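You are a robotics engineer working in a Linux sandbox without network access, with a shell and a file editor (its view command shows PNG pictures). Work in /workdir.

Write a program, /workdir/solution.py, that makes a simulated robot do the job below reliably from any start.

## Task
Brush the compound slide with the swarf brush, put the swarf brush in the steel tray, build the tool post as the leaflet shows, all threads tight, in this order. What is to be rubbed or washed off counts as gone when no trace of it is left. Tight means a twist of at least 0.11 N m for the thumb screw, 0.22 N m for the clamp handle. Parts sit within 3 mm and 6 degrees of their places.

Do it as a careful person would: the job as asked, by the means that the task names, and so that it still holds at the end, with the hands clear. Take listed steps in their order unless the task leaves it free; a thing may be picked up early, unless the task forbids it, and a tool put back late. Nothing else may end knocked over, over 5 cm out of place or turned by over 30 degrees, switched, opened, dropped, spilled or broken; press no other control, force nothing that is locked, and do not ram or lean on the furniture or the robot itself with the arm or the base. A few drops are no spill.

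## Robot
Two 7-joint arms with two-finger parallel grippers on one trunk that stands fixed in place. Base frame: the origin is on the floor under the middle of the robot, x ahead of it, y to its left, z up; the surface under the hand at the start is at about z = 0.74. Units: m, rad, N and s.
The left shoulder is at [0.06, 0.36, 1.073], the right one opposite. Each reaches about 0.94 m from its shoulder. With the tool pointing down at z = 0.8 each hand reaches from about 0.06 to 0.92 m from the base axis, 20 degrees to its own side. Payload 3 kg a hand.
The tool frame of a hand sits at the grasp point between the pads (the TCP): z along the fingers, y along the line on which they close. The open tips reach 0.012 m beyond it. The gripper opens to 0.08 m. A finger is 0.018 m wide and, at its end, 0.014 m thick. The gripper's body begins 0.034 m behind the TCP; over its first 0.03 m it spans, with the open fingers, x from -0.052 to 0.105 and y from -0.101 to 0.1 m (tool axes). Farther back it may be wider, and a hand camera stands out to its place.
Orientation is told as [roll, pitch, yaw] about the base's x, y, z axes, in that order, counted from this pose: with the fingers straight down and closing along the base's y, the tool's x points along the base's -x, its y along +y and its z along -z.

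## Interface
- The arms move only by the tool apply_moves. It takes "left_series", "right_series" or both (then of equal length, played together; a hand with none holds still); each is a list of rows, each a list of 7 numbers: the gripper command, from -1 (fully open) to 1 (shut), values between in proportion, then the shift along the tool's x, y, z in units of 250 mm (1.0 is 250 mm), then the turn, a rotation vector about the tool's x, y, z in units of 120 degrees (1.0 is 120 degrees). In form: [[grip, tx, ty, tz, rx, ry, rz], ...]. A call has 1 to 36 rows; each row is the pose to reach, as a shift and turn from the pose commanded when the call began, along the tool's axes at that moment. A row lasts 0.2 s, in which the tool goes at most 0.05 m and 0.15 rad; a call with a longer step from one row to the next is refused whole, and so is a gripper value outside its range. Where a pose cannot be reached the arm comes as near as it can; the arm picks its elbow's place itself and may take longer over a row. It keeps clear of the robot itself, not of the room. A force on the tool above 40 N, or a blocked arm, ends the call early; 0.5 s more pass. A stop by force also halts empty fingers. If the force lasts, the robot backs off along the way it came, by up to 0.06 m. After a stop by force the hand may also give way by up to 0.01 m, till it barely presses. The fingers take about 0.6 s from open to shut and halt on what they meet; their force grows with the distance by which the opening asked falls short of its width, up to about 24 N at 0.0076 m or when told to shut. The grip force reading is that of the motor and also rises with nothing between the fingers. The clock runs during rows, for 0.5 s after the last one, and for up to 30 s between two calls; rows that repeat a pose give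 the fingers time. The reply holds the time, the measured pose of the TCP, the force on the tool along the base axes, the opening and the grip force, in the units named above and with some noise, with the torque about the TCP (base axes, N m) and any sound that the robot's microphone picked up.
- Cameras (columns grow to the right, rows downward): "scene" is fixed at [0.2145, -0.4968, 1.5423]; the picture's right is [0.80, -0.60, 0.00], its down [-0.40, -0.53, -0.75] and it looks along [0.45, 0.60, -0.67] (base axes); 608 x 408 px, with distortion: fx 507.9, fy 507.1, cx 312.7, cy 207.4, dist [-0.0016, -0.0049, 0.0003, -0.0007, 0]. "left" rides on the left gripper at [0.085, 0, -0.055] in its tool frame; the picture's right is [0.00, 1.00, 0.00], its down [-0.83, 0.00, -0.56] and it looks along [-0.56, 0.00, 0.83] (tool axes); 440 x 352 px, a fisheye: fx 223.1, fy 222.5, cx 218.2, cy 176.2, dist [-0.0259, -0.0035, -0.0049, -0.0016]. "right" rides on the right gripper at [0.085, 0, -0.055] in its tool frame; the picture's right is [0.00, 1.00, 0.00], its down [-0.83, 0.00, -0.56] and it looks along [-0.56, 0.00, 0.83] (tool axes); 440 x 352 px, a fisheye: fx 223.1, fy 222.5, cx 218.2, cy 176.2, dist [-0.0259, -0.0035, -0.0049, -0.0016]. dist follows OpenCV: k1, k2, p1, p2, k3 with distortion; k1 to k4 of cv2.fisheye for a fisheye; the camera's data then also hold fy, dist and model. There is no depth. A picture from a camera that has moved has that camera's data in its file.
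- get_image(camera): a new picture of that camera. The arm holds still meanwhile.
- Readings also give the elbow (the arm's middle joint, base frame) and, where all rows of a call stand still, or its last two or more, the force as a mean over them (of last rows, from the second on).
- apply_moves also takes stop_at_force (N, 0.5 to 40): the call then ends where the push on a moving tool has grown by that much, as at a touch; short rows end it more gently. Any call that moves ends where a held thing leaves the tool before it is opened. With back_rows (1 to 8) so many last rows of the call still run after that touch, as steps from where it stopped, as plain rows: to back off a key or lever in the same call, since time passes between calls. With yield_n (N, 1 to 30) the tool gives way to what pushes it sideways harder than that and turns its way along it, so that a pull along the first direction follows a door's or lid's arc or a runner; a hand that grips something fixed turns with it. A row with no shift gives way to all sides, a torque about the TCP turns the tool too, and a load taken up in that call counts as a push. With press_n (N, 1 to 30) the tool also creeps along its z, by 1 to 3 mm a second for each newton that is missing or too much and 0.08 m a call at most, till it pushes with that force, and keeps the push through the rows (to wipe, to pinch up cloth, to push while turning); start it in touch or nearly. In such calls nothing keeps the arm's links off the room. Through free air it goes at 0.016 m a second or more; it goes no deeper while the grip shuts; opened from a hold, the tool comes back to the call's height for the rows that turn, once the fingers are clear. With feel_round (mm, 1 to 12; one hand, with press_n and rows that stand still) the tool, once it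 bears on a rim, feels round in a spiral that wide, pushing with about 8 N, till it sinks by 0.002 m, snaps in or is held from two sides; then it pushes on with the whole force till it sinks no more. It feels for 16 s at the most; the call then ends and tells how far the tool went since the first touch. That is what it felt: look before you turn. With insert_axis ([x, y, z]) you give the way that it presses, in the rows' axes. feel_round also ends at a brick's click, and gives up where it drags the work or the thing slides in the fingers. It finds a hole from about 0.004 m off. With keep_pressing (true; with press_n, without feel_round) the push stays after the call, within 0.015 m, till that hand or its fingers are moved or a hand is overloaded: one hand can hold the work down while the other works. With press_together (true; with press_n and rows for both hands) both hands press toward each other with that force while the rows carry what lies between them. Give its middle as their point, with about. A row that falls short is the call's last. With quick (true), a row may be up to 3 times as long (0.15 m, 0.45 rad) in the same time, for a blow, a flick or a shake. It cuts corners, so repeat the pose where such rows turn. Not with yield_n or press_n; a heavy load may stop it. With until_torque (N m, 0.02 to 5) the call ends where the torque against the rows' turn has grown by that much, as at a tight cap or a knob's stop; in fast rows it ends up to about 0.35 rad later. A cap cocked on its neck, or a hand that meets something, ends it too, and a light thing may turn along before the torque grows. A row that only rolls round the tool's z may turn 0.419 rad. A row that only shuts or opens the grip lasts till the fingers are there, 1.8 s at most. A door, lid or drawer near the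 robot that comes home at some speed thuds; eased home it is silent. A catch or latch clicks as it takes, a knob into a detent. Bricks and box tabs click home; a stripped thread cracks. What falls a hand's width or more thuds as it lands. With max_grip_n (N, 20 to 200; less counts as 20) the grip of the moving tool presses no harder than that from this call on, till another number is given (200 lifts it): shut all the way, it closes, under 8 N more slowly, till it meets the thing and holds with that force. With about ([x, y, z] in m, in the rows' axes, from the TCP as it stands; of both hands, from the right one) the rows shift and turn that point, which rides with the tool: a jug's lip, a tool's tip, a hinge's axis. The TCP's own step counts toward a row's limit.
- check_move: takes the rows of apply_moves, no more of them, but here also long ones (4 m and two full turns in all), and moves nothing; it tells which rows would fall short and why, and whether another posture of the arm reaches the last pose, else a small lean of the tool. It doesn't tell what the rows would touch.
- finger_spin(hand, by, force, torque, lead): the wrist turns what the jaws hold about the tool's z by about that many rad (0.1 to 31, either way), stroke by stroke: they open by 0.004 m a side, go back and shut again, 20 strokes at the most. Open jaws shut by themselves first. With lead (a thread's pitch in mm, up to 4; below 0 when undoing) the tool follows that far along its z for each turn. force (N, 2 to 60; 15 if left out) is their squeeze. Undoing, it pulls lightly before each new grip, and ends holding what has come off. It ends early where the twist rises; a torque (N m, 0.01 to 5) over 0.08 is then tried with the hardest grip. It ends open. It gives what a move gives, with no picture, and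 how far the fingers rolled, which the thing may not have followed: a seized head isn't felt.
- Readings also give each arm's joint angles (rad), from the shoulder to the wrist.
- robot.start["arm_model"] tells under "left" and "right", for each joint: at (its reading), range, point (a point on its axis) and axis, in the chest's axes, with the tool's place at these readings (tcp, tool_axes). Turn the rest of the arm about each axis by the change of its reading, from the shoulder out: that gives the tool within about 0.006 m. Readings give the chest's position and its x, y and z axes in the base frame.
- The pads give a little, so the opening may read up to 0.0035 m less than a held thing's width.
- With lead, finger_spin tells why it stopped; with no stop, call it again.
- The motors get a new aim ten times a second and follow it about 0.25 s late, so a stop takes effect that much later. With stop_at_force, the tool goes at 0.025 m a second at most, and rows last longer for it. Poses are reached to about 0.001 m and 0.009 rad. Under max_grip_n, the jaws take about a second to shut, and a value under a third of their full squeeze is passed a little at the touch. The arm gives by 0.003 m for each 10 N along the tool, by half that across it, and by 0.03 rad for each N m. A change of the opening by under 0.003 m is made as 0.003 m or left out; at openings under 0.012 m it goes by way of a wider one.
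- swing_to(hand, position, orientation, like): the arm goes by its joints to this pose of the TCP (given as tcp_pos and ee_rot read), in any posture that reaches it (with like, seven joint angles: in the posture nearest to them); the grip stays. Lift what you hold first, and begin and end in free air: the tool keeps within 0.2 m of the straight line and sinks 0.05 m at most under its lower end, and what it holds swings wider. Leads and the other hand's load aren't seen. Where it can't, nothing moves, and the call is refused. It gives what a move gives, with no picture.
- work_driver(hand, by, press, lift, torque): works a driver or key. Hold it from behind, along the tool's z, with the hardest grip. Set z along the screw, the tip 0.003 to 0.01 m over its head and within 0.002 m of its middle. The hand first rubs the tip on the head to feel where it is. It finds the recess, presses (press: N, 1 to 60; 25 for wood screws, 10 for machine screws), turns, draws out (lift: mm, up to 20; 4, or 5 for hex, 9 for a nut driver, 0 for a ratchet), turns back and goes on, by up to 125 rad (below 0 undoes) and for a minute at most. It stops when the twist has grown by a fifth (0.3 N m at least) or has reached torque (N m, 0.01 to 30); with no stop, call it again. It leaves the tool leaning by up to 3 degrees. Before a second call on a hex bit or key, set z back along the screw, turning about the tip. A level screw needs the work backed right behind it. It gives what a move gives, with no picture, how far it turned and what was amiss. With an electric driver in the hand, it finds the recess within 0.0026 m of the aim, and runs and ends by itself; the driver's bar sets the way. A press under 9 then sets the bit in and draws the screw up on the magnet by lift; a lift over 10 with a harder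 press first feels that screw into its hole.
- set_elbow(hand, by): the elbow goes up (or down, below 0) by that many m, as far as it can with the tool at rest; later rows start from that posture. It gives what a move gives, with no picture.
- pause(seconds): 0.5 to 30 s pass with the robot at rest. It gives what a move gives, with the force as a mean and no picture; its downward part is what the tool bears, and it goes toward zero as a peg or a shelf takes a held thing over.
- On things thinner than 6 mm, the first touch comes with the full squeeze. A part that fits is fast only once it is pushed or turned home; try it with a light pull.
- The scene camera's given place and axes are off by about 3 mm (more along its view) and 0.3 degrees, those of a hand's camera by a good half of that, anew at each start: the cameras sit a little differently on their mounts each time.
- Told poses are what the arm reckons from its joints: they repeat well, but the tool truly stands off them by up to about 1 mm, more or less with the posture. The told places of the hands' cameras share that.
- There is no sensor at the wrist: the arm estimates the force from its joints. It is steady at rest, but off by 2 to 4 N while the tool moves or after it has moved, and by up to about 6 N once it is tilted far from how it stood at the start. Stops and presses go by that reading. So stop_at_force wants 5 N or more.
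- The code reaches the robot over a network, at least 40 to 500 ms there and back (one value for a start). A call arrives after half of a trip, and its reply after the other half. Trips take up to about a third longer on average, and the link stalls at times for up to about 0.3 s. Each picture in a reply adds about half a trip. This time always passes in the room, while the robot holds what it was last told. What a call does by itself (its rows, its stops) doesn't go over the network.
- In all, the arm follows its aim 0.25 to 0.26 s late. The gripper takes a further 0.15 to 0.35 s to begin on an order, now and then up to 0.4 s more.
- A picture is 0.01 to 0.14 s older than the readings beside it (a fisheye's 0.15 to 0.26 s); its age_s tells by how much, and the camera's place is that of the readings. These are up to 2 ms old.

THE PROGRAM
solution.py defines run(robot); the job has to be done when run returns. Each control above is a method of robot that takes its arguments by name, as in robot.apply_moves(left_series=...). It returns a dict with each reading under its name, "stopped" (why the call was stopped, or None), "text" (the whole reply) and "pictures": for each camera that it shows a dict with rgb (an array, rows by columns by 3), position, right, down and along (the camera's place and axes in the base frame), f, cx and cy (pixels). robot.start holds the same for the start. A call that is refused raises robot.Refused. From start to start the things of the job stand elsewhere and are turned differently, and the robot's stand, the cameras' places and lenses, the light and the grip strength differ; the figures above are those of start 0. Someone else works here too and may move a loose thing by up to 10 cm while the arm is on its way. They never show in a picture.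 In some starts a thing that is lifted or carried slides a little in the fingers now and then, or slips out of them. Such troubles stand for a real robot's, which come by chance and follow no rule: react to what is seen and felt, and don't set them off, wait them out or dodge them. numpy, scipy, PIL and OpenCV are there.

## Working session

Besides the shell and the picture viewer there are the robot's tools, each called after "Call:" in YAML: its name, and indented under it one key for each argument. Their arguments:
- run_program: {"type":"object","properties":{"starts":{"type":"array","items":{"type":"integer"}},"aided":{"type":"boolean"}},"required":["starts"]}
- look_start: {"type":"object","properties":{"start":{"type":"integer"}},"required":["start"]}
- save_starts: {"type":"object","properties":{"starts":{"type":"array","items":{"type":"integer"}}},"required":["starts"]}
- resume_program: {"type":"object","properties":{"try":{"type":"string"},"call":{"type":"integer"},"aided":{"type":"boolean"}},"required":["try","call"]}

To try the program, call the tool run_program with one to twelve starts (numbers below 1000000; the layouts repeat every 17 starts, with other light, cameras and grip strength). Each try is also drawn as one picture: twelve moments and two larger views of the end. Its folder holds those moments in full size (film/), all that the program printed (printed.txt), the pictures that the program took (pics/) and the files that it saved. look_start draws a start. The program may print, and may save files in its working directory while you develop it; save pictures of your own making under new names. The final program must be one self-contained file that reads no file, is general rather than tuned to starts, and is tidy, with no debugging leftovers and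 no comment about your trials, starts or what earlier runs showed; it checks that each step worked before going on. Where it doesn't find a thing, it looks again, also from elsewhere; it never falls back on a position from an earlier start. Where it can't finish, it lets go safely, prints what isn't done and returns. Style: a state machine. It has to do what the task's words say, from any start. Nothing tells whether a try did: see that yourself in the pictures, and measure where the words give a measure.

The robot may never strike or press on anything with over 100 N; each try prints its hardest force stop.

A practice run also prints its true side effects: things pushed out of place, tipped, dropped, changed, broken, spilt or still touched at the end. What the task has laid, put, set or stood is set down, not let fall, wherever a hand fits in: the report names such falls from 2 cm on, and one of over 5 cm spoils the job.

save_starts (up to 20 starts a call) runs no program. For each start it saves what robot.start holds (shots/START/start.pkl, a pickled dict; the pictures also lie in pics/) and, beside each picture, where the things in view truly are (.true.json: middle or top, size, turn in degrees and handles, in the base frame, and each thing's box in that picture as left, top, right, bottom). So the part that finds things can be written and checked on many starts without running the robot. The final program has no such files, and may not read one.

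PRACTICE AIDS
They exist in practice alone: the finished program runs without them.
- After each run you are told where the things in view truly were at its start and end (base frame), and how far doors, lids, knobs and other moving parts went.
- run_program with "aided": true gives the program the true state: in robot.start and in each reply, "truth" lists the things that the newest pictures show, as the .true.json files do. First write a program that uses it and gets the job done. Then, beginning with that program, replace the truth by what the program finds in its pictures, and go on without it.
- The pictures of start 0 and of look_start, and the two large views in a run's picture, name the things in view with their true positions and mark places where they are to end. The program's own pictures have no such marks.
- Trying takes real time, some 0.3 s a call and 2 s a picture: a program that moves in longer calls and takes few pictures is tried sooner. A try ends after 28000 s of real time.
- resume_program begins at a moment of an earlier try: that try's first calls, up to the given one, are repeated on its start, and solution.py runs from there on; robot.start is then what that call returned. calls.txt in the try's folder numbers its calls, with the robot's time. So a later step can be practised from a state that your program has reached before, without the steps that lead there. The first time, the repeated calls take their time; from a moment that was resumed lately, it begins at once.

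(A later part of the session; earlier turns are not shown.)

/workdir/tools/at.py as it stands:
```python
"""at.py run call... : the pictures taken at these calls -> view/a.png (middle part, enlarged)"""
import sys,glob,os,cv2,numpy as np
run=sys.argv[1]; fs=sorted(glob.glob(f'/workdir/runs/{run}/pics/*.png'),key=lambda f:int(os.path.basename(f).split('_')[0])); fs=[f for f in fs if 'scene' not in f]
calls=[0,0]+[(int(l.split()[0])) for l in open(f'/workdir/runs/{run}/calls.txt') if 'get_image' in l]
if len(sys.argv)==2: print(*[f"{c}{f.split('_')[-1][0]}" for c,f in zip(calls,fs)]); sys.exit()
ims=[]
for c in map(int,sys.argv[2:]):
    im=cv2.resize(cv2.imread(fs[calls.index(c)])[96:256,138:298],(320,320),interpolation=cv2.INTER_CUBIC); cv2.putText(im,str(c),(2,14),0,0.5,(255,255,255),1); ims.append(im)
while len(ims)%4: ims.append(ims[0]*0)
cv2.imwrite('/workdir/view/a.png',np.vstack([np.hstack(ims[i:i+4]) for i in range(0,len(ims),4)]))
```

Call:
run_program:
  starts: [60,62,63,59]
  aided: true

```text
start 60: the program ran to its end; ended at 2508 s after 928 calls; force stops 0; side effects: none; picture: runs/042_start60/film.png
truly, at the start (base frame, m): swarf brush middle [0.66, 0.2, 0.768], turned -90.0 degrees; compound slide middle [0.77, -0.026, 0.803], turned -90.0 degrees; post tray top [0.745, 0.337, 0.759], turned -90.0 degrees; index pin middle [0.843, -0.322, 0.765], turned 153.0 degrees; centre sleeve middle [0.875, -0.291, 0.776], turned 111.0 degrees; tool turret middle [0.775, 0.16, 0.776], turned -90.0 degrees; blue turning tool middle [0.783, 0.247, 0.768], turned -90.0 degrees; red turning tool middle [0.782, -0.185, 0.768], turned 90.0 degrees; thrust washer middle [0.66, -0.243, 0.764], turned -90.0 degrees; spacing collar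 middle [0.759, -0.357, 0.753], turned -125.0 degrees; thumb screw middle [0.573, 0.012, 0.747], turned 169.0 degrees; thumb screw middle [0.625, -0.155, 0.762], turned -156.0 degrees; thumb screw middle [0.679, -0.177, 0.762], turned -165.0 degrees; thumb screw middle [0.839, 0.143, 0.762], turned -56.0 degrees; clamp handle middle [0.8, -0.26, 0.781], turned 0.0 degrees
truly, at the end (base frame, m): swarf brush middle [0.717, 0.335, 0.766], turned -1.0 degrees; compound slide middle [0.769, -0.027, 0.803], turned -90.0 degrees; post tray top [0.745, 0.336, 0.759], turned -90.0 degrees; centre sleeve middle [0.769, 0.034, 0.802], turned 150.0 degrees; tool turret middle [0.77, 0.035, 0.802], turned -96.0 degrees; blue turning tool middle [0.776, 0.057, 0.798], turned -97.0 degrees; red turning tool middle [0.77, 0.01, 0.798], turned 80.0 degrees; thrust washer middle [0.659, -0.244, 0.764], turned -90.0 degrees; spacing collar middle [0.758, -0.359, 0.753], turned -121.0 degrees; thumb screw middle [0.75, 0.059, 0.825], turned 17.0 degrees; thumb screw middle [0.79, 0.01, 0.825], turned -135.0 degrees; thumb screw middle [0.678, -0.178, 0.762], turned -165.0 degrees; thumb screw middle [0.839, 0.143, 0.762], turned -56.0 degrees; clamp handle middle [0.801, -0.261, 0.778], turned 0.0 degrees; steel tray middle [0.745, 0.336, 0.764], turned -90.0 degrees
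truly, parts that move: green brush bristles turns from 0 (shut) to 50 (open) degrees: 0.6 at the start, -17.6 to 0.6 on the way, 0.5 at the end
align: the fingers do not get round the thing
align: the fingers do not get round the thing
align: no way is found to grip the red tool
align: no way is found to grip the red tool
align: no way is found to grip the red tool
screw_in: the fingers do not get round the thing
align: the red tool does not stay in its place
align: the fingers do not get round the thing
screw_in: the fingers do not get round the thing
Not done: screw in the thumb screw; align the red tool; fit the thumb screw; align the blue tool; tighten the thumb screw; fit the thrust washer; fit the spacing collar; fit the clamp handle; screw down the clamp handle; align the tool turret; pull tight the clamp handle; inspect the tool post

start 62: the program ran to its end; ended at 2146 s after 886 calls; force stops 0; side effects: none; picture: runs/042_start62/film.png
truly, at the start (base frame, m): swarf brush middle [0.66, 0.15, 0.768], turned -90.0 degrees; compound slide middle [0.77, -0.076, 0.803], turned -90.0 degrees; post tray top [0.745, 0.287, 0.759], turned -90.0 degrees; index pin middle [0.607, 0.037, 0.765], turned 22.0 degrees; centre sleeve middle [0.606, -0.378, 0.776], turned 134.0 degrees; tool turret middle [0.849, 0.101, 0.776], turned -142.0 degrees; blue turning tool middle [0.783, 0.197, 0.768], turned -90.0 degrees; red turning tool middle [0.782, -0.235, 0.768], turned 90.0 degrees; thrust washer middle [0.66, -0.293, 0.764], turned -90.0 degrees; spacing collar middle [0.573, -0.147, 0.747], turned -24.0 degrees; thumb screw middle [0.85, -0.111, 0.762], turned -25.0 degrees; thumb screw middle [0.609, -0.288, 0.761], turned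 -166.0 degrees; thumb screw middle [0.799, -0.291, 0.762], turned 153.0 degrees; thumb screw middle [0.686, -0.196, 0.762], turned 19.0 degrees; clamp handle middle [0.796, -0.404, 0.76], turned 165.0 degrees; steel tray middle [0.745, 0.287, 0.764], turned -90.0 degrees
truly, at the end (base frame, m): swarf brush middle [0.717, 0.287, 0.766], turned 0.0 degrees; compound slide middle [0.77, -0.076, 0.803], turned -90.0 degrees; post tray top [0.745, 0.287, 0.759], turned -90.0 degrees; centre sleeve middle [0.771, -0.015, 0.802], turned 166.0 degrees; tool turret middle [0.77, -0.015, 0.802], turned 177.0 degrees; blue turning tool middle [0.775, 0.007, 0.798], turned -93.0 degrees; red turning tool middle [0.767, -0.038, 0.798], turned 85.0 degrees; thrust washer middle [0.77, -0.015, 0.825], turned -59.0 degrees; spacing collar middle [0.77, -0.015, 0.834], turned 149.0 degrees; thumb screw middle [0.794, 0.006, 0.825], turned -134.0 degrees; thumb screw middle [0.747, -0.036, 0.825], turned -176.0 degrees; thumb screw middle [0.749, 0.009, 0.825], turned 119.0 degrees; thumb screw middle [0.792, -0.039, 0.825], turned 180.0 degrees; clamp handle middle [0.74, -0.003, 0.868], turned 159.0 degrees
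truly, parts that move: green brush bristles turns from 0 (shut) to 50 (open) degrees: 0.6 at the start, -17.1 to 0.6 on the way, 0.5 at the end
The job is done.

start 63: the program crashed; ended at 286 s after 112 calls; force stops 0; side effects: post brush is still touched; picture: runs/042_start63/film.png
truly, at the start (base frame, m): swarf brush middle [0.66, 0.201, 0.768], turned -90.0 degrees; compound slide middle [0.77, -0.026, 0.803], turned -90.0 degrees; post tray top [0.745, 0.337, 0.759], turned -90.0 degrees; index pin middle [0.684, -0.193, 0.765], turned 108.0 degrees; centre sleeve middle [0.622, 0.07, 0.776], turned 160.0 degrees; tool turret middle [0.84, 0.181, 0.776], turned -54.0 degrees; blue turning tool middle [0.783, 0.247, 0.768], turned -90.0 degrees; red turning tool middle [0.782, -0.185, 0.768], turned 90.0 degrees; thrust washer middle [0.66, -0.243, 0.764], turned -90.0 degrees; spacing collar middle [0.592, -0.168, 0.747], turned 166.0 degrees; thumb screw middle [0.615, 0.031, 0.762], turned -139.0 degrees; thumb screw middle [0.596, 0.179, 0.756], turned 159.0 degrees; thumb screw middle [0.614, -0.132, 0.761], turned -166.0 degrees; thumb screw middle [0.708, -0.24, 0.762], turned 27.0 degrees; clamp handle middle [0.8, -0.26, 0.781], turned 0.0 degrees; green brush bristles middle [0.66, 0.099, 0.769], turned to 0.6 degrees (shut 0.0, open 50.0)
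truly, at the end (base frame, m): swarf brush middle [0.716, 0.336, 0.801], turned -1.0 degrees; compound slide middle [0.77, -0.026, 0.803], turned -90.0 degrees; post tray top [0.745, 0.337, 0.759], turned -90.0 degrees; centre sleeve middle [0.622, 0.07, 0.776], turned 160.0 degrees; tool turret middle [0.84, 0.181, 0.776], turned -54.0 degrees; blue turning tool middle [0.783, 0.247, 0.768], turned -90.0 degrees; red turning tool middle [0.782, -0.185, 0.768], turned 90.0 degrees; thrust washer middle [0.66, -0.243, 0.764], turned -90.0 degrees; spacing collar middle [0.592, -0.168, 0.747], turned 166.0 degrees; thumb screw middle [0.615, 0.031, 0.762], turned -139.0 degrees; thumb screw middle [0.66, 0.036, 0.776], turned -109.0 degrees; thumb screw middle [0.614, -0.133, 0.761], turned -129.0 degrees; thumb screw middle [0.708, -0.24, 0.762], turned 27.0 degrees; clamp handle middle [0.8, -0.26, 0.78], turned 0.0 degrees; steel tray middle [0.745, 0.337, 0.764], turned -90.0 degrees; green brush bristles middle [0.817, 0.335, 0.801], turned to 0.6 degrees (shut 0.0, open 50.0)
truly, parts that move: green brush bristles turns from 0 (shut) to 50 (open) degrees: 0.6 at the start, -16.3 to 0.6 on the way, 0.6 at the end
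stow: the tray is no longer where it was
Traceback (most recent call last):
  File "solution.py", line 2649, in run
    else: Job(spy).run()
          ~~~~~~~~~~~~^^
  File "solution.py", line 2305, in run
    state = getattr(self, state.name.lower())()
  File "solution.py", line 2563, in recover
    self.put_away(arm, self.doubt)
    ~~~~~~~~~~~~~^^^^^^^^^^^^^^^^^
  File "solution.py", line 2136, in put_away
    self.leave(arm, self.deliver(arm, Route(thing.kind, stops[0], stops[1:], terrain, self.arms, doubt)))
                                                        ~~~~~^^^
IndexError: list index out of range

start 59: the program ran to its end; ended at 2291 s after 957 calls; force stops 0; side effects: none; picture: runs/042_start59/film.png
truly, at the start (base frame, m): swarf brush middle [0.66, 0.3, 0.768], turned -90.0 degrees; compound slide middle [0.77, 0.074, 0.803], turned -90.0 degrees; post tray top [0.745, 0.437, 0.759], turned -90.0 degrees; index pin middle [0.748, -0.122, 0.765], turned -149.0 degrees; centre sleeve middle [0.58, -0.197, 0.75], turned -90.0 degrees; tool turret middle [0.813, 0.269, 0.776], turned 171.0 degrees; blue turning tool middle [0.783, 0.347, 0.768], turned -90.0 degrees; red turning tool middle [0.782, -0.085, 0.768], turned 90.0 degrees; thrust washer middle [0.66, -0.143, 0.764], turned -90.0 degrees; spacing collar middle [0.624, 0.025, 0.762], turned -83.0 degrees; thumb screw middle [0.868, -0.081, 0.762], turned 24.0 degrees; thumb screw middle [0.597, 0.363, 0.756], turned 163.0 degrees; thumb screw middle [0.577, 0.253, 0.747], turned 57.0 degrees; thumb screw middle [0.829, 0.007, 0.762], turned 42.0 degrees; clamp handle middle [0.8, -0.16, 0.781], turned 0.0 degrees
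truly, at the end (base frame, m): swarf brush middle [0.716, 0.436, 0.766], turned 0.0 degrees; compound slide middle [0.77, 0.074, 0.803], turned -90.0 degrees; post tray top [0.745, 0.436, 0.759], turned -90.0 degrees; tool turret middle [0.771, 0.134, 0.802], turned 175.0 degrees; blue turning tool middle [0.776, 0.157, 0.798], turned -95.0 degrees; red turning tool middle [0.767, 0.112, 0.798], turned 83.0 degrees; spacing collar middle [0.77, 0.134, 0.834], turned -18.0 degrees; thumb screw middle [0.791, 0.11, 0.825], turned -166.0 degrees; thumb screw middle [0.746, 0.114, 0.825], turned 159.0 degrees; thumb screw middle [0.75, 0.159, 0.825], turned 125.0 degrees; clamp handle middle [0.802, 0.141, 0.868], turned 13.0 degrees; steel tray middle [0.745, 0.436, 0.764], turned -90.0 degrees
truly, parts that move: green brush bristles turns from 0 (shut) to 50 (open) degrees: 0.6 at the start, -18.8 to 0.6 on the way, 0.5 at the end
The job is done.
```

```bash
cd /workdir; cat tools/lg.sh; python3 tools/walk.py 042_start59 042_start62 | cut -c1-130; n=$(grep -n "==== ALIGN tool turret" runs/042_start59/log.txt | head -1 | cut -d: -f1); tail -n +$n runs/042_start59/log.txt | cut -c1-170
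```

```text
#!/bin/bash
# lg.sh run [from] [to] : compact log
awk -v a=${2:-0} -v b=${3:-99999} '{n=substr($1,2)+0} n>=a && n<=b' /workdir/runs/$1/log.txt | sed -e "s/; the commanded pose [a-z ,']*//" -e 's/\[ */[/g; s/  */ /g; s/ \]/]/g' | cut -c1-${W:-190}
== 042_start59
195 FIT blue tool          red along -2.0 out 0.5 yaw 1 | blue 0.0 -0.5 1 | turret 0
219 ALIGN blue tool        red along -2.0 out 0.5 yaw 1 | blue 0.0 -0.5 1 | turret 0
226 FIT thumb screw        red along -1.6 out 0.5 yaw 1 | blue 0.4 -0.6 0 | turret 1
249 SCREW_IN thumb screw   red along -1.8 out 0.6 yaw 1 | blue 0.2 -0.4 0 | turret -2
293 ALIGN blue tool        red along -1.8 out 0.6 yaw 1 | blue 0.2 -0.4 0 | turret -2
300 ALIGN red tool         red along -1.8 out 0.6 yaw 1 | blue 0.2 -0.4 0 | turret -2
307 FIT thumb screw        red along -1.8 out 0.6 yaw 1 | blue 0.2 -0.4 0 | turret -2
333 SCREW_IN thumb screw   red along -1.0 out 1.9 yaw -1 | blue 0.3 0.1 0 | turret -7
376 ALIGN red tool         red along -1.0 out 1.9 yaw -1 | blue 0.3 0.1 0 | turret -7
383 FIT thumb screw        red along -0.5 out 1.9 yaw -2 | blue -0.3 -0.1 0 | turret -6
407 SCREW_IN thumb screw   red along -1.0 out 1.9 yaw -1 | blue 0.3 0.1 0 | turret -7
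458 FIT thumb screw        red along -1.0 out 1.9 yaw -1 | blue 0.3 0.1 0 | turret -7
480 SCREW_IN thumb screw   red along -1.0 out 1.9 yaw -1 | blue 0.3 0.1 0 | turret -7
522 ALIGN blue tool        red along -1.0 out 1.9 yaw -1 | blue 0.3 0.1 0 | turret -7
529 ALIGN red tool         red along -1.0 out 1.9 yaw -1 | blue 0.3 0.1 0 | turret -7
564 SCREW_IN thumb screw   red along -1.8 out 0.8 yaw -2 | blue 0.3 0.1 0 | turret -7
578 SCREW_IN thumb screw   red along -1.8 out 0.8 yaw -2 | blue 0.3 0.1 0 | turret -7
592 ALIGN red tool         red along -1.8 out 0.8 yaw -2 | blue 0.3 0.1 0 | turret -7
599 TIGHTEN thumb screw    red along -1.7 out -0.2 yaw -2 | blue 0.3 0.1 0 | turret -7
616 TIGHTEN thumb screw    red along -1.8 out 0.8 yaw -2 | blue 0.3 0.1 -1 | turret -7
633 TIGHTEN thumb screw    red along -0.7 out -0.1 yaw -2 | blue 0.3 0.1 -1 | turret -7
650 TIGHTEN thumb screw    red along -1.8 out 0.8 yaw -2 | blue 0.3 0.1 0 | turret -7
667 FIT thrust washer      red along -1.4 out 0.8 yaw -2 | blue -0.3 -0.1 0 | turret -6
691 FIT spacing collar     red along -1.4 out 0.8 yaw -2 | blue -0.3 -0.1 0 | turret -6
713 FIT clamp handle       red along -1.4 out 0.8 yaw -2 | blue -0.3 -0.1 0 | turret -6
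737 RUN_DOWN clamp handle  red along -1.3 out -0.2 yaw -2 | blue 0.7 0.0 0 | turret -6
834 ALIGN tool turret      red along -1.3 out -0.2 yaw -2 | blue 0.7 0.0 0 | turret -6
850 ALIGN tool turret      red along -1.6 out 0.7 yaw -2 | blue 0.5 -0.2 0 | turret -4
866 ALIGN tool turret      red along -1.6 out 0.7 yaw -2 | blue 0.5 -0.2 0 | turret -4
882 ALIGN tool turret      red along -1.6 out 0.7 yaw -2 | blue 0.5 -0.2 -1 | turret -4
898 ALIGN tool turret      red along -1.6 out 0.7 yaw -2 | blue 0.5 -0.2 -1 | turret -4
914 ALIGN tool turret      red along -1.6 out 0.7 yaw -2 | blue 0.5 -0.2 -1 | turret -4
930 ALIGN tool turret      red along -1.6 out 0.7 yaw -2 | blue 0.5 -0.2 -1 | turret -4
937 CLAMP clamp handle     red along -0.9 out -0.2 yaw -2 | blue -0.0 0.8 0 | turret -5
949 INSPECT                red along -0.9 out -0.2 yaw -2 | blue -0.0 0.8 0 | turret -5
== 042_start62
170 FIT blue tool          red along -1.0 out -0.5 yaw 0 | blue 1.0 -0.5 0 | turret 0
194 ALIGN blue tool        red along -1.0 out -0.5 yaw 0 | blue 1.0 -0.5 0 | turret 0
201 FIT thumb screw        red along -1.0 out -0.5 yaw 0 | blue 1.0 -0.5 0 | turret 0
224 SCREW_IN thumb screw   red along -1.2 out 0.6 yaw 1 | blue -0.2 -0.3 0 | turret -3
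266 ALIGN blue tool        red along -1.2 out 0.6 yaw 1 | blue -0.2 -0.3 0 | turret -3
273 ALIGN red tool         red along -1.2 out 0.6 yaw 1 | blue -0.2 -0.3 0 | turret -3
280 FIT thumb screw        red along -1.2 out 0.6 yaw 1 | blue -0.2 -0.3 0 | turret -3
303 SCREW_IN thumb screw   red along -0.4 out 0.9 yaw -1 | blue 0.7 0.0 0 | turret -6
354 ALIGN red tool         red along -0.4 out 0.9 yaw -1 | blue 0.7 0.0 0 | turret -6
361 FIT thumb screw        red along -0.4 out 0.9 yaw 0 | blue 0.7 0.0 0 | turret -6
402 SCREW_IN thumb screw   red along -0.8 out 0.9 yaw -1 | blue 1.3 0.2 0 | turret -7
447 FIT thumb screw        red along -1.4 out 0.8 yaw -1 | blue 0.7 0.0 0 | turret -6
485 SCREW_IN thumb screw   red along -0.8 out 0.9 yaw -1 | blue 0.3 0.1 0 | turret -7
527 ALIGN blue tool        red along -0.8 out 0.9 yaw -1 | blue 0.3 0.1 0 | turret -7
534 ALIGN red tool         red along -0.8 out 0.9 yaw -1 | blue 0.3 0.1 0 | turret -7
569 SCREW_IN thumb screw   red along -1.8 out 0.8 yaw -2 | blue 0.4 -0.9 0 | turret -7
584 SCREW_IN thumb screw   red along -1.8 out 0.8 yaw -3 | blue 0.4 -0.9 0 | turret -7
598 ALIGN red tool         red along -1.8 out 0.8 yaw -3 | blue 0.4 -0.9 0 | turret -7
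605 TIGHTEN thumb screw    red along -1.8 out 0.8 yaw -3 | blue 1.4 -0.8 0 | turret -7
622 TIGHTEN thumb screw    red along -1.8 out 0.8 yaw -3 | blue 1.4 -0.8 0 | turret -7
639 TIGHTEN thumb screw    red along -2.2 out 0.8 yaw -2 | blue 1.0 -0.7 0 | turret -8
656 TIGHTEN thumb screw    red along -0.8 out 0.9 yaw -3 | blue 0.4 -0.9 -1 | turret -7
673 FIT thrust washer      red along -1.8 out 0.8 yaw -2 | blue 0.4 -0.9 0 | turret -7
697 FIT spacing collar     red along -1.8 out 0.8 yaw -2 | blue 0.4 -0.9 0 | turret -7
722 FIT clamp handle       red along -1.7 out -0.2 yaw -2 | blue 0.3 0.1 0 | turret -7
747 RUN_DOWN clamp handle  red along -1.7 out -0.2 yaw -2 | blue 0.3 0.1 0 | turret -7
843 ALIGN tool turret      red along -1.7 out -0.2 yaw -2 | blue 0.3 0.1 0 | turret -7
858 ALIGN tool turret      red along -1.2 out 0.6 yaw -2 | blue 0.8 -0.3 0 | turret -3
866 CLAMP clamp handle     red along -1.2 out 0.6 yaw -2 | blue 0.8 -0.3 0 | turret -3
878 INSPECT                red along -1.2 out 0.6 yaw -2 | blue 0.8 -0.3 0 | turret -3
[834 2028s] ==== ALIGN tool turret real 3609s
[841 2041s] seat tool turret 0.72 0.32 [ 1.62 -0.23  0.35 -0.12 -0.27 -7.17]
[841 2041s]      truth tool turret err [-0.1  0.8  0.3] tilt 0/0 yaw 84/174.0 z 0.802 
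[841 2041s] plan stroke left inf tilt 37.01 run 0 opening 62.0 [ 4.51  0.   16.49] 180.0
[841 2041s] plan stroke left 0.74 tilt 30.0 run 0 opening 27.2 [-1.5  0.   2.6] 180.0
[841 2041s] plan stroke left 1.05 tilt 5.0 run 0 opening 31.1 [0.78 0.   8.97] 180.0
[841 2041s] plan stroke left inf tilt 4.99 run 0 opening 22.0 [-0.26  0.    2.99] 180.0
[841 2041s] plan stroke left 0.07 tilt 11.99 run 0 opening 31.1 [0.62 0.   2.93] 180.0
[841 2041s] plan stroke left 0.07 tilt 11.99 run 0 opening 31.1 [0.62 0.   2.93] 180.0
[846 2055s] reached  [ 0.15  0.16 -0.19]
[847 2057s] grip thumb screw 17.0 [ 0.9  1.  -0.2]
[850 2062s] ==== ALIGN tool turret real 3648s
[857 2074s] seat tool turret 0.71 0.33 [ 1.52 -0.61  0.25 -0.01 -0.23 -5.52]
[857 2074s]      truth tool turret err [-0.2  0.4  0.2] tilt 0/0 yaw 86/176.0 z 0.802 
[857 2074s] plan stroke left inf tilt 37.01 run 0 opening 62.0 [ 4.51  0.   16.49] 180.0
[857 2074s] plan stroke left 0.8 tilt 30.0 run 0 opening 27.2 [-2.75  0.    4.76] 180.0
[857 2074s] plan stroke left 1.05 tilt 5.0 run 0 opening 31.1 [0.78 0.   8.97] 180.0
[857 2074s] plan stroke left inf tilt 4.99 run 0 opening 22.0 [-0.26  0.    2.99] 180.0
[857 2074s] plan stroke left 0.07 tilt 11.99 run 0 opening 31.1 [0.62 0.   2.93] 180.0
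[857 2074s] plan stroke left 0.07 tilt 11.99 run 0 opening 31.1 [0.62 0.   2.93] 180.0
[862 2089s] reached  [-0.28 -0.31  0.63]
[863 2091s] grip thumb screw 17.0 [-1.8  1.2 -0.4]
[866 2096s] ==== ALIGN tool turret real 3688s
[873 2108s] seat tool turret 0.72 0.33 [ 1.45 -0.65  0.21 -0.17 -0.11 -5.33]
[873 2108s]      truth tool turret err [-0.3  0.4  0.2] tilt 0/0 yaw 86/176.0 z 0.802 
[873 2108s] plan stroke left inf tilt 37.01 run 0 opening 62.0 [ 4.51  0.   16.49] 180.0
[873 2108s] plan stroke left 0.8 tilt 30.0 run 0 opening 27.2 [-2.75  0.    4.76] 180.0
[873 2108s] plan stroke left 1.05 tilt 5.0 run 0 opening 31.1 [0.78 0.   8.97] 180.0
[873 2108s] plan stroke left inf tilt 4.99 run 0 opening 22.0 [-0.26  0.    2.99] 180.0
[873 2108s] plan stroke left 0.07 tilt 11.99 run 0 opening 31.1 [0.62 0.   2.93] 180.0
[873 2108s] plan stroke left 0.07 tilt 11.99 run 0 opening 31.1 [0.62 0.   2.93] 180.0
[878 2123s] reached  [0.   0.26 0.08]
[879 2125s] grip thumb screw 16.6 [-1.2 -0.3 -0.9]
[882 2129s] ==== ALIGN tool turret real 3725s
[889 2142s] seat tool turret 0.7 0.33 [ 1.52 -0.64  0.08 -0.15 -0.18 -5.7 ]
[889 2142s]      truth tool turret err [-0.2  0.4  0.1] tilt 0/0 yaw 85/176.0 z 0.802 
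[889 2142s] plan stroke left inf tilt 37.01 run 0 opening 62.0 [ 4.51  0.   16.49] 180.0
[889 2142s] plan stroke left 0.8 tilt 30.0 run 0 opening 27.2 [-2.75  0.    4.76] 180.0
[889 2142s] plan stroke left 1.05 tilt 5.0 run 0 opening 31.1 [0.78 0.   8.97] 180.0
[889 2142s] plan stroke left inf tilt 4.99 run 0 opening 22.0 [-0.26  0.    2.99] 180.0
[889 2142s] plan stroke left 0.07 tilt 11.99 run 0 opening 31.1 [0.62 0.   2.93] 180.0
[889 2142s] plan stroke left 0.07 tilt 11.99 run 0 opening 31.1 [0.62 0.   2.93] 180.0
[894 2156s] reached  [ 0.27 -0.43 -0.07]
[895 2158s] grip thumb screw 17.0 [-2.1  0.9 -1.6]
[898 2162s] ==== ALIGN tool turret real 3760s
[905 2175s] seat tool turret 0.71 0.33 [ 1.56 -0.74  0.03 -0.12 -0.16 -5.6 ]
[905 2175s]      truth tool turret err [-0.2  0.3  0. ] tilt 0/0 yaw 86/176.0 z 0.802 
[905 2175s] plan stroke left inf tilt 37.01 run 0 opening 62.0 [ 4.51  0.   16.49] 180.0
[905 2175s] plan stroke left 0.8 tilt 30.0 run 0 opening 27.2 [-2.75  0.    4.76] 180.0
[905 2175s] plan stroke left 1.05 tilt 5.0 run 0 opening 31.1 [0.78 0.   8.97] 180.0
[905 2175s] plan stroke left inf tilt 4.99 run 0 opening 22.0 [-0.26  0.    2.99] 180.0
[905 2175s] plan stroke left 0.07 tilt 11.99 run 0 opening 31.1 [0.62 0.   2.93] 180.0
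[905 2175s] plan stroke left 0.07 tilt 11.99 run 0 opening 31.1 [0.62 0.   2.93] 180.0
[910 2190s] reached  [0.25 0.44 0.13]
[911 2192s] grip thumb screw 17.0 [-0.6  0.5 -0.4]
[914 2196s] ==== ALIGN tool turret real 3796s
[921 2209s] seat tool turret 0.7 0.33 [ 1.41 -0.43  0.19 -0.16 -0.2  -5.8 ]
[921 2209s]      truth tool turret err [-0.3  0.6  0.2] tilt 0/0 yaw 85/176.0 z 0.802 
[921 2209s] plan stroke left inf tilt 37.01 run 0 opening 62.0 [ 4.51  0.   16.49] 180.0
[921 2209s] plan stroke left 0.74 tilt 30.0 run 0 opening 27.2 [-1.5  0.   2.6] 180.0
[921 2209s] plan stroke left 1.05 tilt 5.0 run 0 opening 31.1 [0.78 0.   8.97] 180.0
[921 2209s] plan stroke left inf tilt 4.99 run 0 opening 22.0 [-0.26  0.    2.99] 180.0
[921 2209s] plan stroke left 0.07 tilt 11.99 run 0 opening 31.1 [0.62 0.   2.93] 180.0
[921 2209s] plan stroke left 0.07 tilt 11.99 run 0 opening 31.1 [0.62 0.   2.93] 180.0
[926 2224s] reached  [0.13 0.22 0.21]
[927 2226s] grip thumb screw 17.0 [-0.2  1.5  0. ]
[930 2230s] ==== ALIGN tool turret real 3831s
[937 2243s] seat tool turret 0.71 0.32 [ 1.45 -0.69  0.11 -0.11 -0.08 -5.72]
[937 2243s]      truth tool turret err [-0.3  0.3  0.1] tilt 0/0 yaw 85/176.0 z 0.802 
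[937 2243s] ==== CLAMP clamp handle real 3843s
[937 2243s] plan stroke left 1.49 tilt 11.99 run 180 opening 39.1 [69.38  0.   28.93] 180.0
[941 2255s] reached  [-0.44  0.46 -0.18]
[945 2267s]    lag [ 0.98  6.2  -0.32  0.01  0.    0.01]
[945 2267s] lever True 56.92 twist 0.69 [-2.7 10.6  0.9] [1.3 1.4 1.1]
[947 2270s]    lag [-0.77 -5.48  0.08  0.    0.    0.  ]
[949 2272s] confirm compound slide 0.58 0.51 [ 0.14 -0.2   0.   -0.01 -0.   -0.88]
[949 2272s]      truth compound slide err [-1.3  1.8  0.3] tilt 0/0 yaw 90/-90.0 z 0.803 
[949 2272s] seat clamp handle 0.53 0.26 [ 0.13 -0.3   1.17 -0.25  0.02  8.18]
[949 2272s]      truth clamp handle err [-1.2  1.5  1.1] tilt 0/0 yaw 12/13.0 z 0.868 
[949 2272s] turned 49.61 past 49.38
[949 2272s] REL 6 clamp past 48.0 carrier -90.0
[949 2272s] ==== INSPECT  real 3894s
[956 2283s] confirm compound slide 0.67 0.35 [ 0.84 -0.49  0.01 -0.02  0.   -0.25]
[956 2283s]      truth compound slide err [-0.7  1.4  0.3] tilt 0/0 yaw 90/-90.0 z 0.803 
[956 2283s] seat tool turret 0.71 0.32 [ 1.29 -0.39  0.23 -0.1  -0.2  -5.09]
[956 2283s]      truth tool turret err [-0.4  1.   0.2] tilt 0/0 yaw 85/175.0 z 0.802 
[956 2283s] seat red tool 0.7 0.41 [ 0.78 -0.48  0.07 -0.01  0.03 -1.85]
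[956 2283s]      truth red tool err [-0.6  0.4  0.1] tilt 0/0 yaw 173/83.0 z 0.798 
[956 2283s] seat blue tool 0.78 0.51 [ 0.16  0.16  0.04 -0.04 -0.2  -0.08]
[956 2283s]      truth blue tool err [-0.3  0.3  0. ] tilt 0/0 yaw -5/-95.0 z 0.798 
[956 2283s] seat thumb screw 0.72 0.12 [-0.03 -0.05  0.06  0.09 -0.22  0.  ]
[956 2283s]      truth thumb screw err [ 0.2  0.3 -0.3] tilt 0/0 yaw 85/125.0 z 0.825 
[956 2283s] seat thumb screw 0.65 0.35 [ 0.13  0.02  0.51 -0.01 -0.02 -0.  ]
[956 2283s]      truth thumb screw err [0.1 0.6 0.2] tilt 0/0 yaw 85/-166.0 z 0.825 
[956 2283s] seat thumb screw 0.67 0.35 [ 0.02  0.02  0.31  0.07 -0.2  -0.  ]
[956 2283s]      truth thumb screw err [ 0.   0.5 -0. ] tilt 0/0 yaw 85/-165.0 z 0.825 
[956 2283s] seat thumb screw 0.7 0.14 [-0.17  0.14  0.15  0.21 -0.36  0.  ]
[956 2283s]      truth thumb screw err [ 0.1  0.7 -0.1] tilt 0/0 yaw 85/159.0 z 0.825 
[956 2283s] ==== FINISH  real 3906s
[957 2291s] END real 3912s
```

```bash
cd /workdir; n=$(grep -n "SETBACK" runs/042_start60/log.txt | head -1 | cut -d: -f1); tail -n +$((n-45)) runs/042_start60/log.txt | grep -v "confirm\|truth \(swarf\|tray\|comp\|thrust\|spac\|clamp\|thumb\)" | head -130 | cut -c1-170
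```

```text
[393 1128s] REL 1 screw_in past 33.0 carrier -97.0
[393 1128s] ==== ALIGN red tool real 1697s
[400 1142s]      truth tool turret err [-0.1 -0.3 -0.1] tilt 0/0 yaw 83/-97.0 z 0.802 
[400 1142s] seat red tool 0.77 0.44 [-0.21 -0.98 -0.26  0.01  0.19 -4.25]
[400 1142s]      truth red tool err [-1.1  0.  -0.4] tilt 0/0 yaw 169/78.0 z 0.798 
[400 1142s] plan stroke left 2.55 tilt 20.02 run 90 opening 27.2 [-1.03  0.    2.82] 180.0
[404 1155s] reached  [-0.13  0.34  0.29]
[405 1160s] grip thumb screw 16.8 [ 2.9 -1.3  0. ]
[406 1163s] stroke 0.6 -90.0 -89.77 force [6.  1.  0.7] 
[407 1168s] grip thumb screw 16.8 [2.4 1.5 0.3]
[408 1170s] stroke 0.6 -34.0 -34.01 force [0.1 0.2 0. ] 
[410 1173s] plan stroke left 0.96 tilt 30.02 run 0 opening 21.2 [49.    0.   10.39] 0.0
[410 1173s] plan stroke left 0.96 tilt 30.02 run 0 opening 21.2 [49.    0.   10.39] 0.0
[414 1183s] reached  [-0.33 -0.28 -0.5 ]
[415 1186s] grip red tool 11.6 [-0.4 -2.1 -0.2]
[418 1191s] ==== SCREW_IN thumb screw real 1780s
[418 1191s] plan stroke left 2.53 tilt 20.02 run 90 opening 27.2 [-1.03  0.    2.82] 180.0
[422 1201s] reached  [ 0.27 -0.02  0.04]
[423 1203s] grip thumb screw 16.5 [0.4 0.2 0.9]
[424 1207s] stroke 0.6 90.0 90.03 force [0.6 3.6 2.7] 
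[425 1212s] grip thumb screw 16.4 [-0.8  3.   0. ]
[426 1216s] stroke 0.6 90.0 90.01 force [1.3 1.9 2.6] 
[427 1221s] grip thumb screw 16.8 [ 0.6  1.  -0.8]
[428 1222s] stroke 0.6 12.0 11.59 force [-2.   1.4  1. ] 
[432 1228s]      truth tool turret err [-0.   0.1 -0.1] tilt 0/0 yaw 83/-97.0 z 0.802 
[432 1228s] seat thumb screw 0.72 0.01 [-0.07 -0.17  0.33  0.05 -0.01  0.  ]
[432 1228s] REL 1 screw_in past 35.0 carrier -97.0
[432 1228s] ==== ALIGN red tool real 1851s
[439 1243s]      truth tool turret err [ 0.1 -0.3 -0.1] tilt 0/0 yaw 83/-97.0 z 0.802 
[439 1243s] seat red tool 0.79 0.43 [ 1.18 -1.3  -0.02  0.02  0.19 -4.78]
[439 1243s]      truth red tool err [-0.4  0.7 -0.1] tilt 0/0 yaw 168/78.0 z 0.798 
[439 1243s] plan stroke left 2.55 tilt 20.02 run 90 opening 27.2 [-1.03  0.    2.82] 180.0
[443 1255s] reached  [ 0.18  0.26 -0.35]
[444 1260s] grip thumb screw 16.8 [ 2.5 -0.6  0.3]
[445 1264s] stroke 0.6 -90.0 269.93 force [5.4 1.  1.5] 
[446 1268s] grip thumb screw 16.7 [1.2 1.5 0.8]
[447 1270s] stroke 0.6 -34.0 -34.05 force [3.9 0.4 0.7] 
[449 1274s] plan stroke left 1.66 tilt 30.02 run 0 opening 18.6 [49.    0.   10.39] 0.0
[449 1274s] plan stroke left 1.66 tilt 30.02 run 0 opening 18.6 [49.    0.   10.39] 0.0
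[453 1283s] reached stopped in row 9 (left hand): the force on the tool changed by as much as was asked; the commanded pose now lies on the row's line, as far along as th
[453 1283s] SETBACK the fingers do not get round the thing
[453 1283s] ==== RECOVER thumb screw real 1923s
[455 1288s] ==== SURVEY thumb screw real 1931s
[466 1314s] elbow [-0.08  0.79  0.67  1.44 -0.73  0.9  -2.34] [ 0.42  0.66  0.    1.47 -0.15  0.77 -2.63]
[467 1316s] swung [ 0.39  0.67  0.04  1.47 -0.18  0.78 -2.62] 0.45
[487 1362s] found 15 missing []
[487 1362s] ==== SCREW_IN thumb screw real 1989s
[487 1362s] plan stroke right 4.56 tilt 20.02 run 30 opening 27.2 [1.03 0.   2.82] 180.0
[491 1377s] reached  [-0.22  0.07 -0.27]
[492 1379s] grip thumb screw 16.5 [1.5 2.4 0.3]
[493 1381s] stroke 0.6 30.0 30.16 force [-0.7  2.2  0.6] 
[494 1385s] grip thumb screw 16.7 [1.8 2.7 0.8]
[495 1386s] stroke 0.6 30.0 29.83 force [0.  3.5 0.1] 
[496 1391s] grip thumb screw 16.7 [ 2.8  2.4 -0.4]
[497 1392s] stroke 0.6 30.0 29.93 force [-1.3  1.6 -0.7] 
[498 1397s] grip thumb screw 16.7 [ 0.3  1.7 -0.5]
[499 1399s] stroke 0.6 30.0 29.95 force [-3.6  1.9 -0.5] 
[500 1403s] grip thumb screw 16.5 [ 3.6  3.6 -0.3]
[501 1405s] stroke 0.6 30.0 30.02 force [-0.1  3.1  0.1] 
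[502 1409s] grip thumb screw 16.7 [2.2 3.7 0.1]
[503 1411s] stroke 0.6 30.0 29.74 force [-0.7  3.8 -0.4] 
[504 1416s] grip thumb screw 16.7 [ 1.5  1.8 -0.7]
[505 1417s] stroke 0.6 20.0 20.0 force [-1.5  3.  -1.6] 
[509 1424s]      truth tool turret err [ 0.1 -0.9 -0.1] tilt 0/0 yaw 83/-97.0 z 0.802 
[509 1424s] seat thumb screw 0.85 0.67 [ 0.01 -0.01  0.08  0.1  -0.06 -0.  ]
[509 1424s] REL 1 screw_in past 35.0 carrier -97.0
[509 1424s] ==== ALIGN red tool real 2111s
[517 1444s]      truth tool turret err [-0.4 -0.6 -0.1] tilt 0/0 yaw 83/-97.0 z 0.802 
[517 1444s] seat red tool 0.73 0.44 [ 2.42 -1.53 -0.53  0.    0.01 -4.01]
[517 1444s]      truth red tool err [-0.7  0.1 -0.7] tilt 0/0 yaw 169/79.0 z 0.798 
[517 1444s] plan stroke right 4.53 tilt 20.02 run 30 opening 27.2 [-1.03  0.    2.82] 180.0
[521 1457s] reached  [-0.26 -0.27  0.17]
[522 1461s] grip thumb screw 16.8 [ 1.6  1.2 -0.4]
[523 1463s] stroke 0.6 -30.0 -29.85 force [ 3.7  3.2 -1.5] 
[524 1467s] grip thumb screw 16.8 [ 4.3  1.5 -0.8]
[525 1469s] stroke 0.6 -30.0 -29.78 force [ 4.   3.8 -0.7] 
[526 1472s] grip thumb screw 16.8 [ 3.3  1.2 -0.1]
[527 1474s] stroke 0.6 -30.0 -29.89 force [ 2.   3.7 -0.3] 
[528 1478s] grip thumb screw 16.8 [ 2.4  1.  -1.3]
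[529 1480s] stroke 0.6 -30.0 -30.08 force [5.  2.2 0.2] 
[531 1484s] plan stroke right 3.61 tilt 30.02 run 0 opening 17.3 [49.    0.   10.39] 180.0
[531 1484s] plan stroke right 3.85 tilt 37.02 run 0 opening 17.3 [50.22  0.    9.58] 180.0
[536 1499s] reached stopped in row 10 (right hand): the force on the tool changed by as much as was asked; the commanded pose now lies on the row's line, as far along as 
[536 1499s] SETBACK the fingers do not get round the thing
[536 1499s] ==== RECOVER thumb screw real 2208s
[538 1503s] ==== SURVEY thumb screw real 2216s
[569 1578s] found 15 missing []
[569 1578s] ==== SCREW_IN thumb screw real 2277s
[569 1578s] plan stroke left 3.68 tilt 30.0 run 60 opening 27.2 [0. 0. 0.] 180.0
[573 1596s] reached  [-0.24 -0.04 -0.08]
[574 1598s] grip thumb screw 16.8 [1.2 2.1 1.6]
[575 1601s] stroke 0.6 60.0 60.16 force [2.8 2.9 0.9] 
[576 1605s] grip thumb screw 16.8 [1.2 2.3 1.8]
[577 1608s] stroke 0.6 60.0 59.79 force [-0.1  1.3  1.4] 
[578 1612s] grip thumb screw 16.8 [0.6 2.  0.1]
[579 1615s] stroke 0.6 60.0 59.76 force [-1.7  0.2  2.4] 
[580 1620s] grip thumb screw 16.8 [1.3 2.3 1.5]
[581 1621s] stroke 0.6 14.0 13.69 force [3.5 2.7 0.7] 
[585 1627s]      truth tool turret err [ 0.1  0.9 -0.1] tilt 0/0 yaw 83/-97.0 z 0.802 
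[585 1627s] seat thumb screw 0.74 0.01 [-0.05 -0.07  0.51  0.06 -0.04  0.  ]
[585 1627s] REL 1 screw_in past 36.0 carrier -97.0
[585 1627s] ==== ALIGN red tool real 2366s
[592 1642s]      truth tool turret err [-0.   0.6 -0.1] tilt 0/0 yaw 83/-97.0 z 0.802 
[592 1642s] seat red tool 0.75 0.43 [ 5.93 -2.05 -0.   -0.03 -0.07 -3.65]
[592 1642s]      truth red tool err [-0.8 -0.2 -0.2] tilt 0/0 yaw 169/79.0 z 0.798 
[592 1642s] plan stroke left 3.25 tilt 12.04 run 90 opening 27.2 [-0.62  0.    2.93] 180.0
[596 1654s] reached  [-0.22  0.69 -0.02]
[597 1659s] grip thumb screw 16.8 [-0.3  0.2  0. ]
[598 1663s] stroke 0.6 -90.0 -89.99 force [6.6 0.4 0.7] 
[599 1668s] grip thumb screw 16.6 [ 1.7  1.1 -1. ]
[600 1670s] stroke 0.6 -34.0 -34.15 force [ 0.1  0.6 -0.6] 
[602 1673s] plan stroke left inf tilt 30.04 run 0 opening 16.0 [44.5  0.   2.6] 180.0
[602 1673s] plan stroke left inf tilt 30.04 run 0 opening 16.0 [44.5  0.   2.6] 180.0
[602 1673s] SETBACK no way is found to grip the red tool
[602 1673s] ==== RECOVER thumb screw real 2431s
[604 1678s] ==== SURVEY thumb screw real 2434s
[631 1742s] elbow [-0.25  0.76  0.78  1.54 -0.79  0.88 -2.36] [ 0.35  0.6   0.    1.58 -0.14  0.72 -2.7 ]
[632 1744s] swung [ 0.34  0.6   0.02  1.58 -0.15  0.72 -2.69] 0.22
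[636 1751s] found 15 missing []
[636 1751s] ==== SCREW_IN thumb screw real 2493s
[636 1751s] plan stroke left 4.4 tilt 20.03 run 90 opening 27.2 [-1.03  0.    2.82] 180.0
[642 1776s] reached  [ 0.39  0.23 -0.07]
[643 1778s] grip thumb screw 16.7 [1.7 2.  2.3]
[644 1782s] stroke 0.6 90.0 90.03 force [-0.7  4.4  0.2] 
[645 1788s] grip thumb screw 16.4 [-0.2  2.6  1.2]
[646 1792s] stroke 0.6 90.0 90.11 force [-2.3 -0.1  2.7] 
[647 1797s] grip thumb screw 16.5 [1.7 2.3 2.3]
[648 1798s] stroke 0.6 12.0 11.71 force [-1.8  2.1  0.9] 
[652 1805s]      truth tool turret err [-0.2  0.8 -0.1] tilt 0/0 yaw 83/-97.0 z 0.802 
[652 1805s] seat thumb screw 0.76 0.01 [-0.02 -0.04  0.39  0.2  -0.11  0.  ]
```

```bash
cd /workdir; grep "reached stopped" runs/042_start60/log.txt | sed 's/the force on.*came//' | cut -c1-300; python3 tools/walk.py 042_start60 | cut -c1-130; python3 tools/at.py 042_start60 | fold -w 200
```

```text
[453 1283s] reached stopped in row 9 (left hand): the force on the tool changed by as much as was asked; the commanded pose now lies on the row's line, as far along as the tool got [ 0.58  0.35 10.43]
[536 1499s] reached stopped in row 10 (right hand): the force on the tool changed by as much as was asked; the commanded pose now lies on the row's line, as far along as the tool got [-1.32  0.47  9.69]
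[775 2123s] reached stopped in row 6 (right hand): the force on the tool changed by as much as was asked; the commanded pose now lies on the row's line, as far along as the tool got [-0.19  0.03 17.67]
[881 2388s] reached stopped in row 4 (right hand): the force on the tool changed by as much as was asked; the commanded pose now lies on the row's line, as far along as the tool got [-0.08 -0.58 21.79]
[923 2494s] reached stopped in row 3 (left hand): the force on the tool changed by as much as was asked; the commanded pose now lies on the row's line, as far along as the tool got [ 0.39 -0.26 25.19]
== 042_start60
168 FIT blue tool          red along -1.0 out 0.5 yaw 0 | blue 0.0 -0.5 0 | turret 0
192 ALIGN blue tool        red along -1.0 out 0.5 yaw 0 | blue 0.0 -0.5 0 | turret 0
199 FIT thumb screw        red along -1.0 out -0.5 yaw 0 | blue 0.0 0.5 0 | turret 0
225 SCREW_IN thumb screw   red along -0.2 out -0.3 yaw 0 | blue -0.2 0.7 -1 | turret -3
270 ALIGN blue tool        red along -0.2 out -0.3 yaw 0 | blue -0.2 0.7 -1 | turret -3
277 ALIGN red tool         red along -0.2 out -0.3 yaw 0 | blue -0.2 0.7 -1 | turret -3
284 FIT thumb screw        red along -0.2 out -0.3 yaw 0 | blue 0.8 0.7 -1 | turret -3
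309 SCREW_IN thumb screw   red along -1.1 out 2.9 yaw -4 | blue 1.3 0.2 -1 | turret -7
354 ALIGN red tool         red along -1.1 out 2.9 yaw -4 | blue 1.3 0.2 -1 | turret -7
379 SCREW_IN thumb screw   red along -0.8 out 0.9 yaw -5 | blue 1.3 0.2 -1 | turret -7
393 ALIGN red tool         red along -0.8 out 0.9 yaw -5 | blue 1.3 0.2 -1 | turret -7
418 SCREW_IN thumb screw   red along -2.0 out 1.8 yaw -5 | blue 1.3 0.2 -1 | turret -7
432 ALIGN red tool         red along -2.0 out 1.8 yaw -5 | blue 1.3 0.2 -1 | turret -7
455 SURVEY thumb screw     red along -2.8 out 1.5 yaw -4 | blue 0.2 -0.4 -1 | turret -2
487 SCREW_IN thumb screw   red along -2.9 out 1.7 yaw -4 | blue 1.3 0.2 -1 | turret -7
509 ALIGN red tool         red along -2.9 out 1.7 yaw -4 | blue 1.3 0.2 -1 | turret -7
538 SURVEY thumb screw     red along 0.3 out 1.4 yaw -4 | blue 0.8 -0.3 -1 | turret -3
569 SCREW_IN thumb screw   red along 0.8 out 0.2 yaw -4 | blue 1.1 1.2 -1 | turret -7
585 ALIGN red tool         red along 0.8 out 0.2 yaw -4 | blue 1.1 1.2 -1 | turret -7
604 SURVEY thumb screw     red along 0.3 out 1.4 yaw -4 | blue 0.8 -0.3 -1 | turret -3
636 SCREW_IN thumb screw   red along 0.8 out 0.2 yaw -4 | blue 1.1 1.2 -1 | turret -7
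652 ALIGN red tool         red along 0.8 out 0.2 yaw -4 | blue 1.1 1.2 -1 | turret -7
671 SURVEY thumb screw     red along 0.3 out 1.4 yaw -4 | blue -0.2 -0.3 -1 | turret -3
703 SCREW_IN thumb screw   red along -0.1 out 1.3 yaw -4 | blue 0.2 1.1 -1 | turret -7
719 ALIGN red tool         red along -0.1 out 1.3 yaw -4 | blue 0.2 1.1 -1 | turret -7
738 SURVEY thumb screw     red along -0.7 out 1.4 yaw -4 | blue -0.2 0.7 -1 | turret -3
777 SURVEY thumb screw     red along -0.2 out 1.4 yaw -5 | blue 0.2 0.6 -1 | turret -2
811 SCREW_IN thumb screw   red along 0.0 out 2.3 yaw -4 | blue 0.3 0.1 -1 | turret -7
826 ALIGN red tool         red along 0.0 out 2.3 yaw -4 | blue 0.3 0.1 -1 | turret -7
835 SURVEY red tool        red along 0.0 out 2.3 yaw -4 | blue 0.3 0.1 -1 | turret -7
869 ALIGN red tool         red along 0.0 out 2.3 yaw -4 | blue 0.3 0.1 -1 | turret -7
883 SURVEY thumb screw     red along -0.4 out 2.4 yaw -4 | blue 0.7 0.0 -1 | turret -6
0l 0r 4l 6l 8l 11l 13l 15l 20r 22r 24r 27r 29r 31r 36l 38l 40l 48l 50l 57l 64l 66l 72l 77r 79r 81r 90r 93r 97r 100r 102r 104r 112r 116r 120r 124l 126l 128l 136l 140l 144l 148r 150r 152r 160r 168r 172l
 174l 176l 184l 192l 195l 197l 199l 202l 204l 208l 216l 219l 225l 270l 273l 275l 277l 280l 282l 284l 288r 290r 292r 300r 303r 309r 354l 357l 359l 361l 393l 396l 398l 400l 432l 435l 437l 439l 458l 460l
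 462l 465l 469l 471l 476r 478r 480r 483r 485r 487r 509r 513r 515r 517r 542r 544r 546r 549r 551r 553r 558l 560l 562l 565l 567l 569l 585l 588l 590l 592l 607l 609l 611l 614l 616l 618l 623r 625r 627r 630r
 634r 636r 652l 655l 657l 659l 674l 676l 678l 681l 685l 687l 692r 694r 696r 699r 701r 703r 719l 722l 724l 726l 741l 743l 745l 748l 750l 752l 757r 759r 761r 764r 768r 770r 780r 784r 786r 789r 791r 793r
 798l 800l 802l 805l 809l 811l 826l 829l 831l 833l 838l 842l 844l 847l 849l 851l 856r 858r 860r 863r 867r 869r 873r 875r 877r 887r 891r 893r 896r 898r 900r 905l 907l 909l 912l 916l 918l
```

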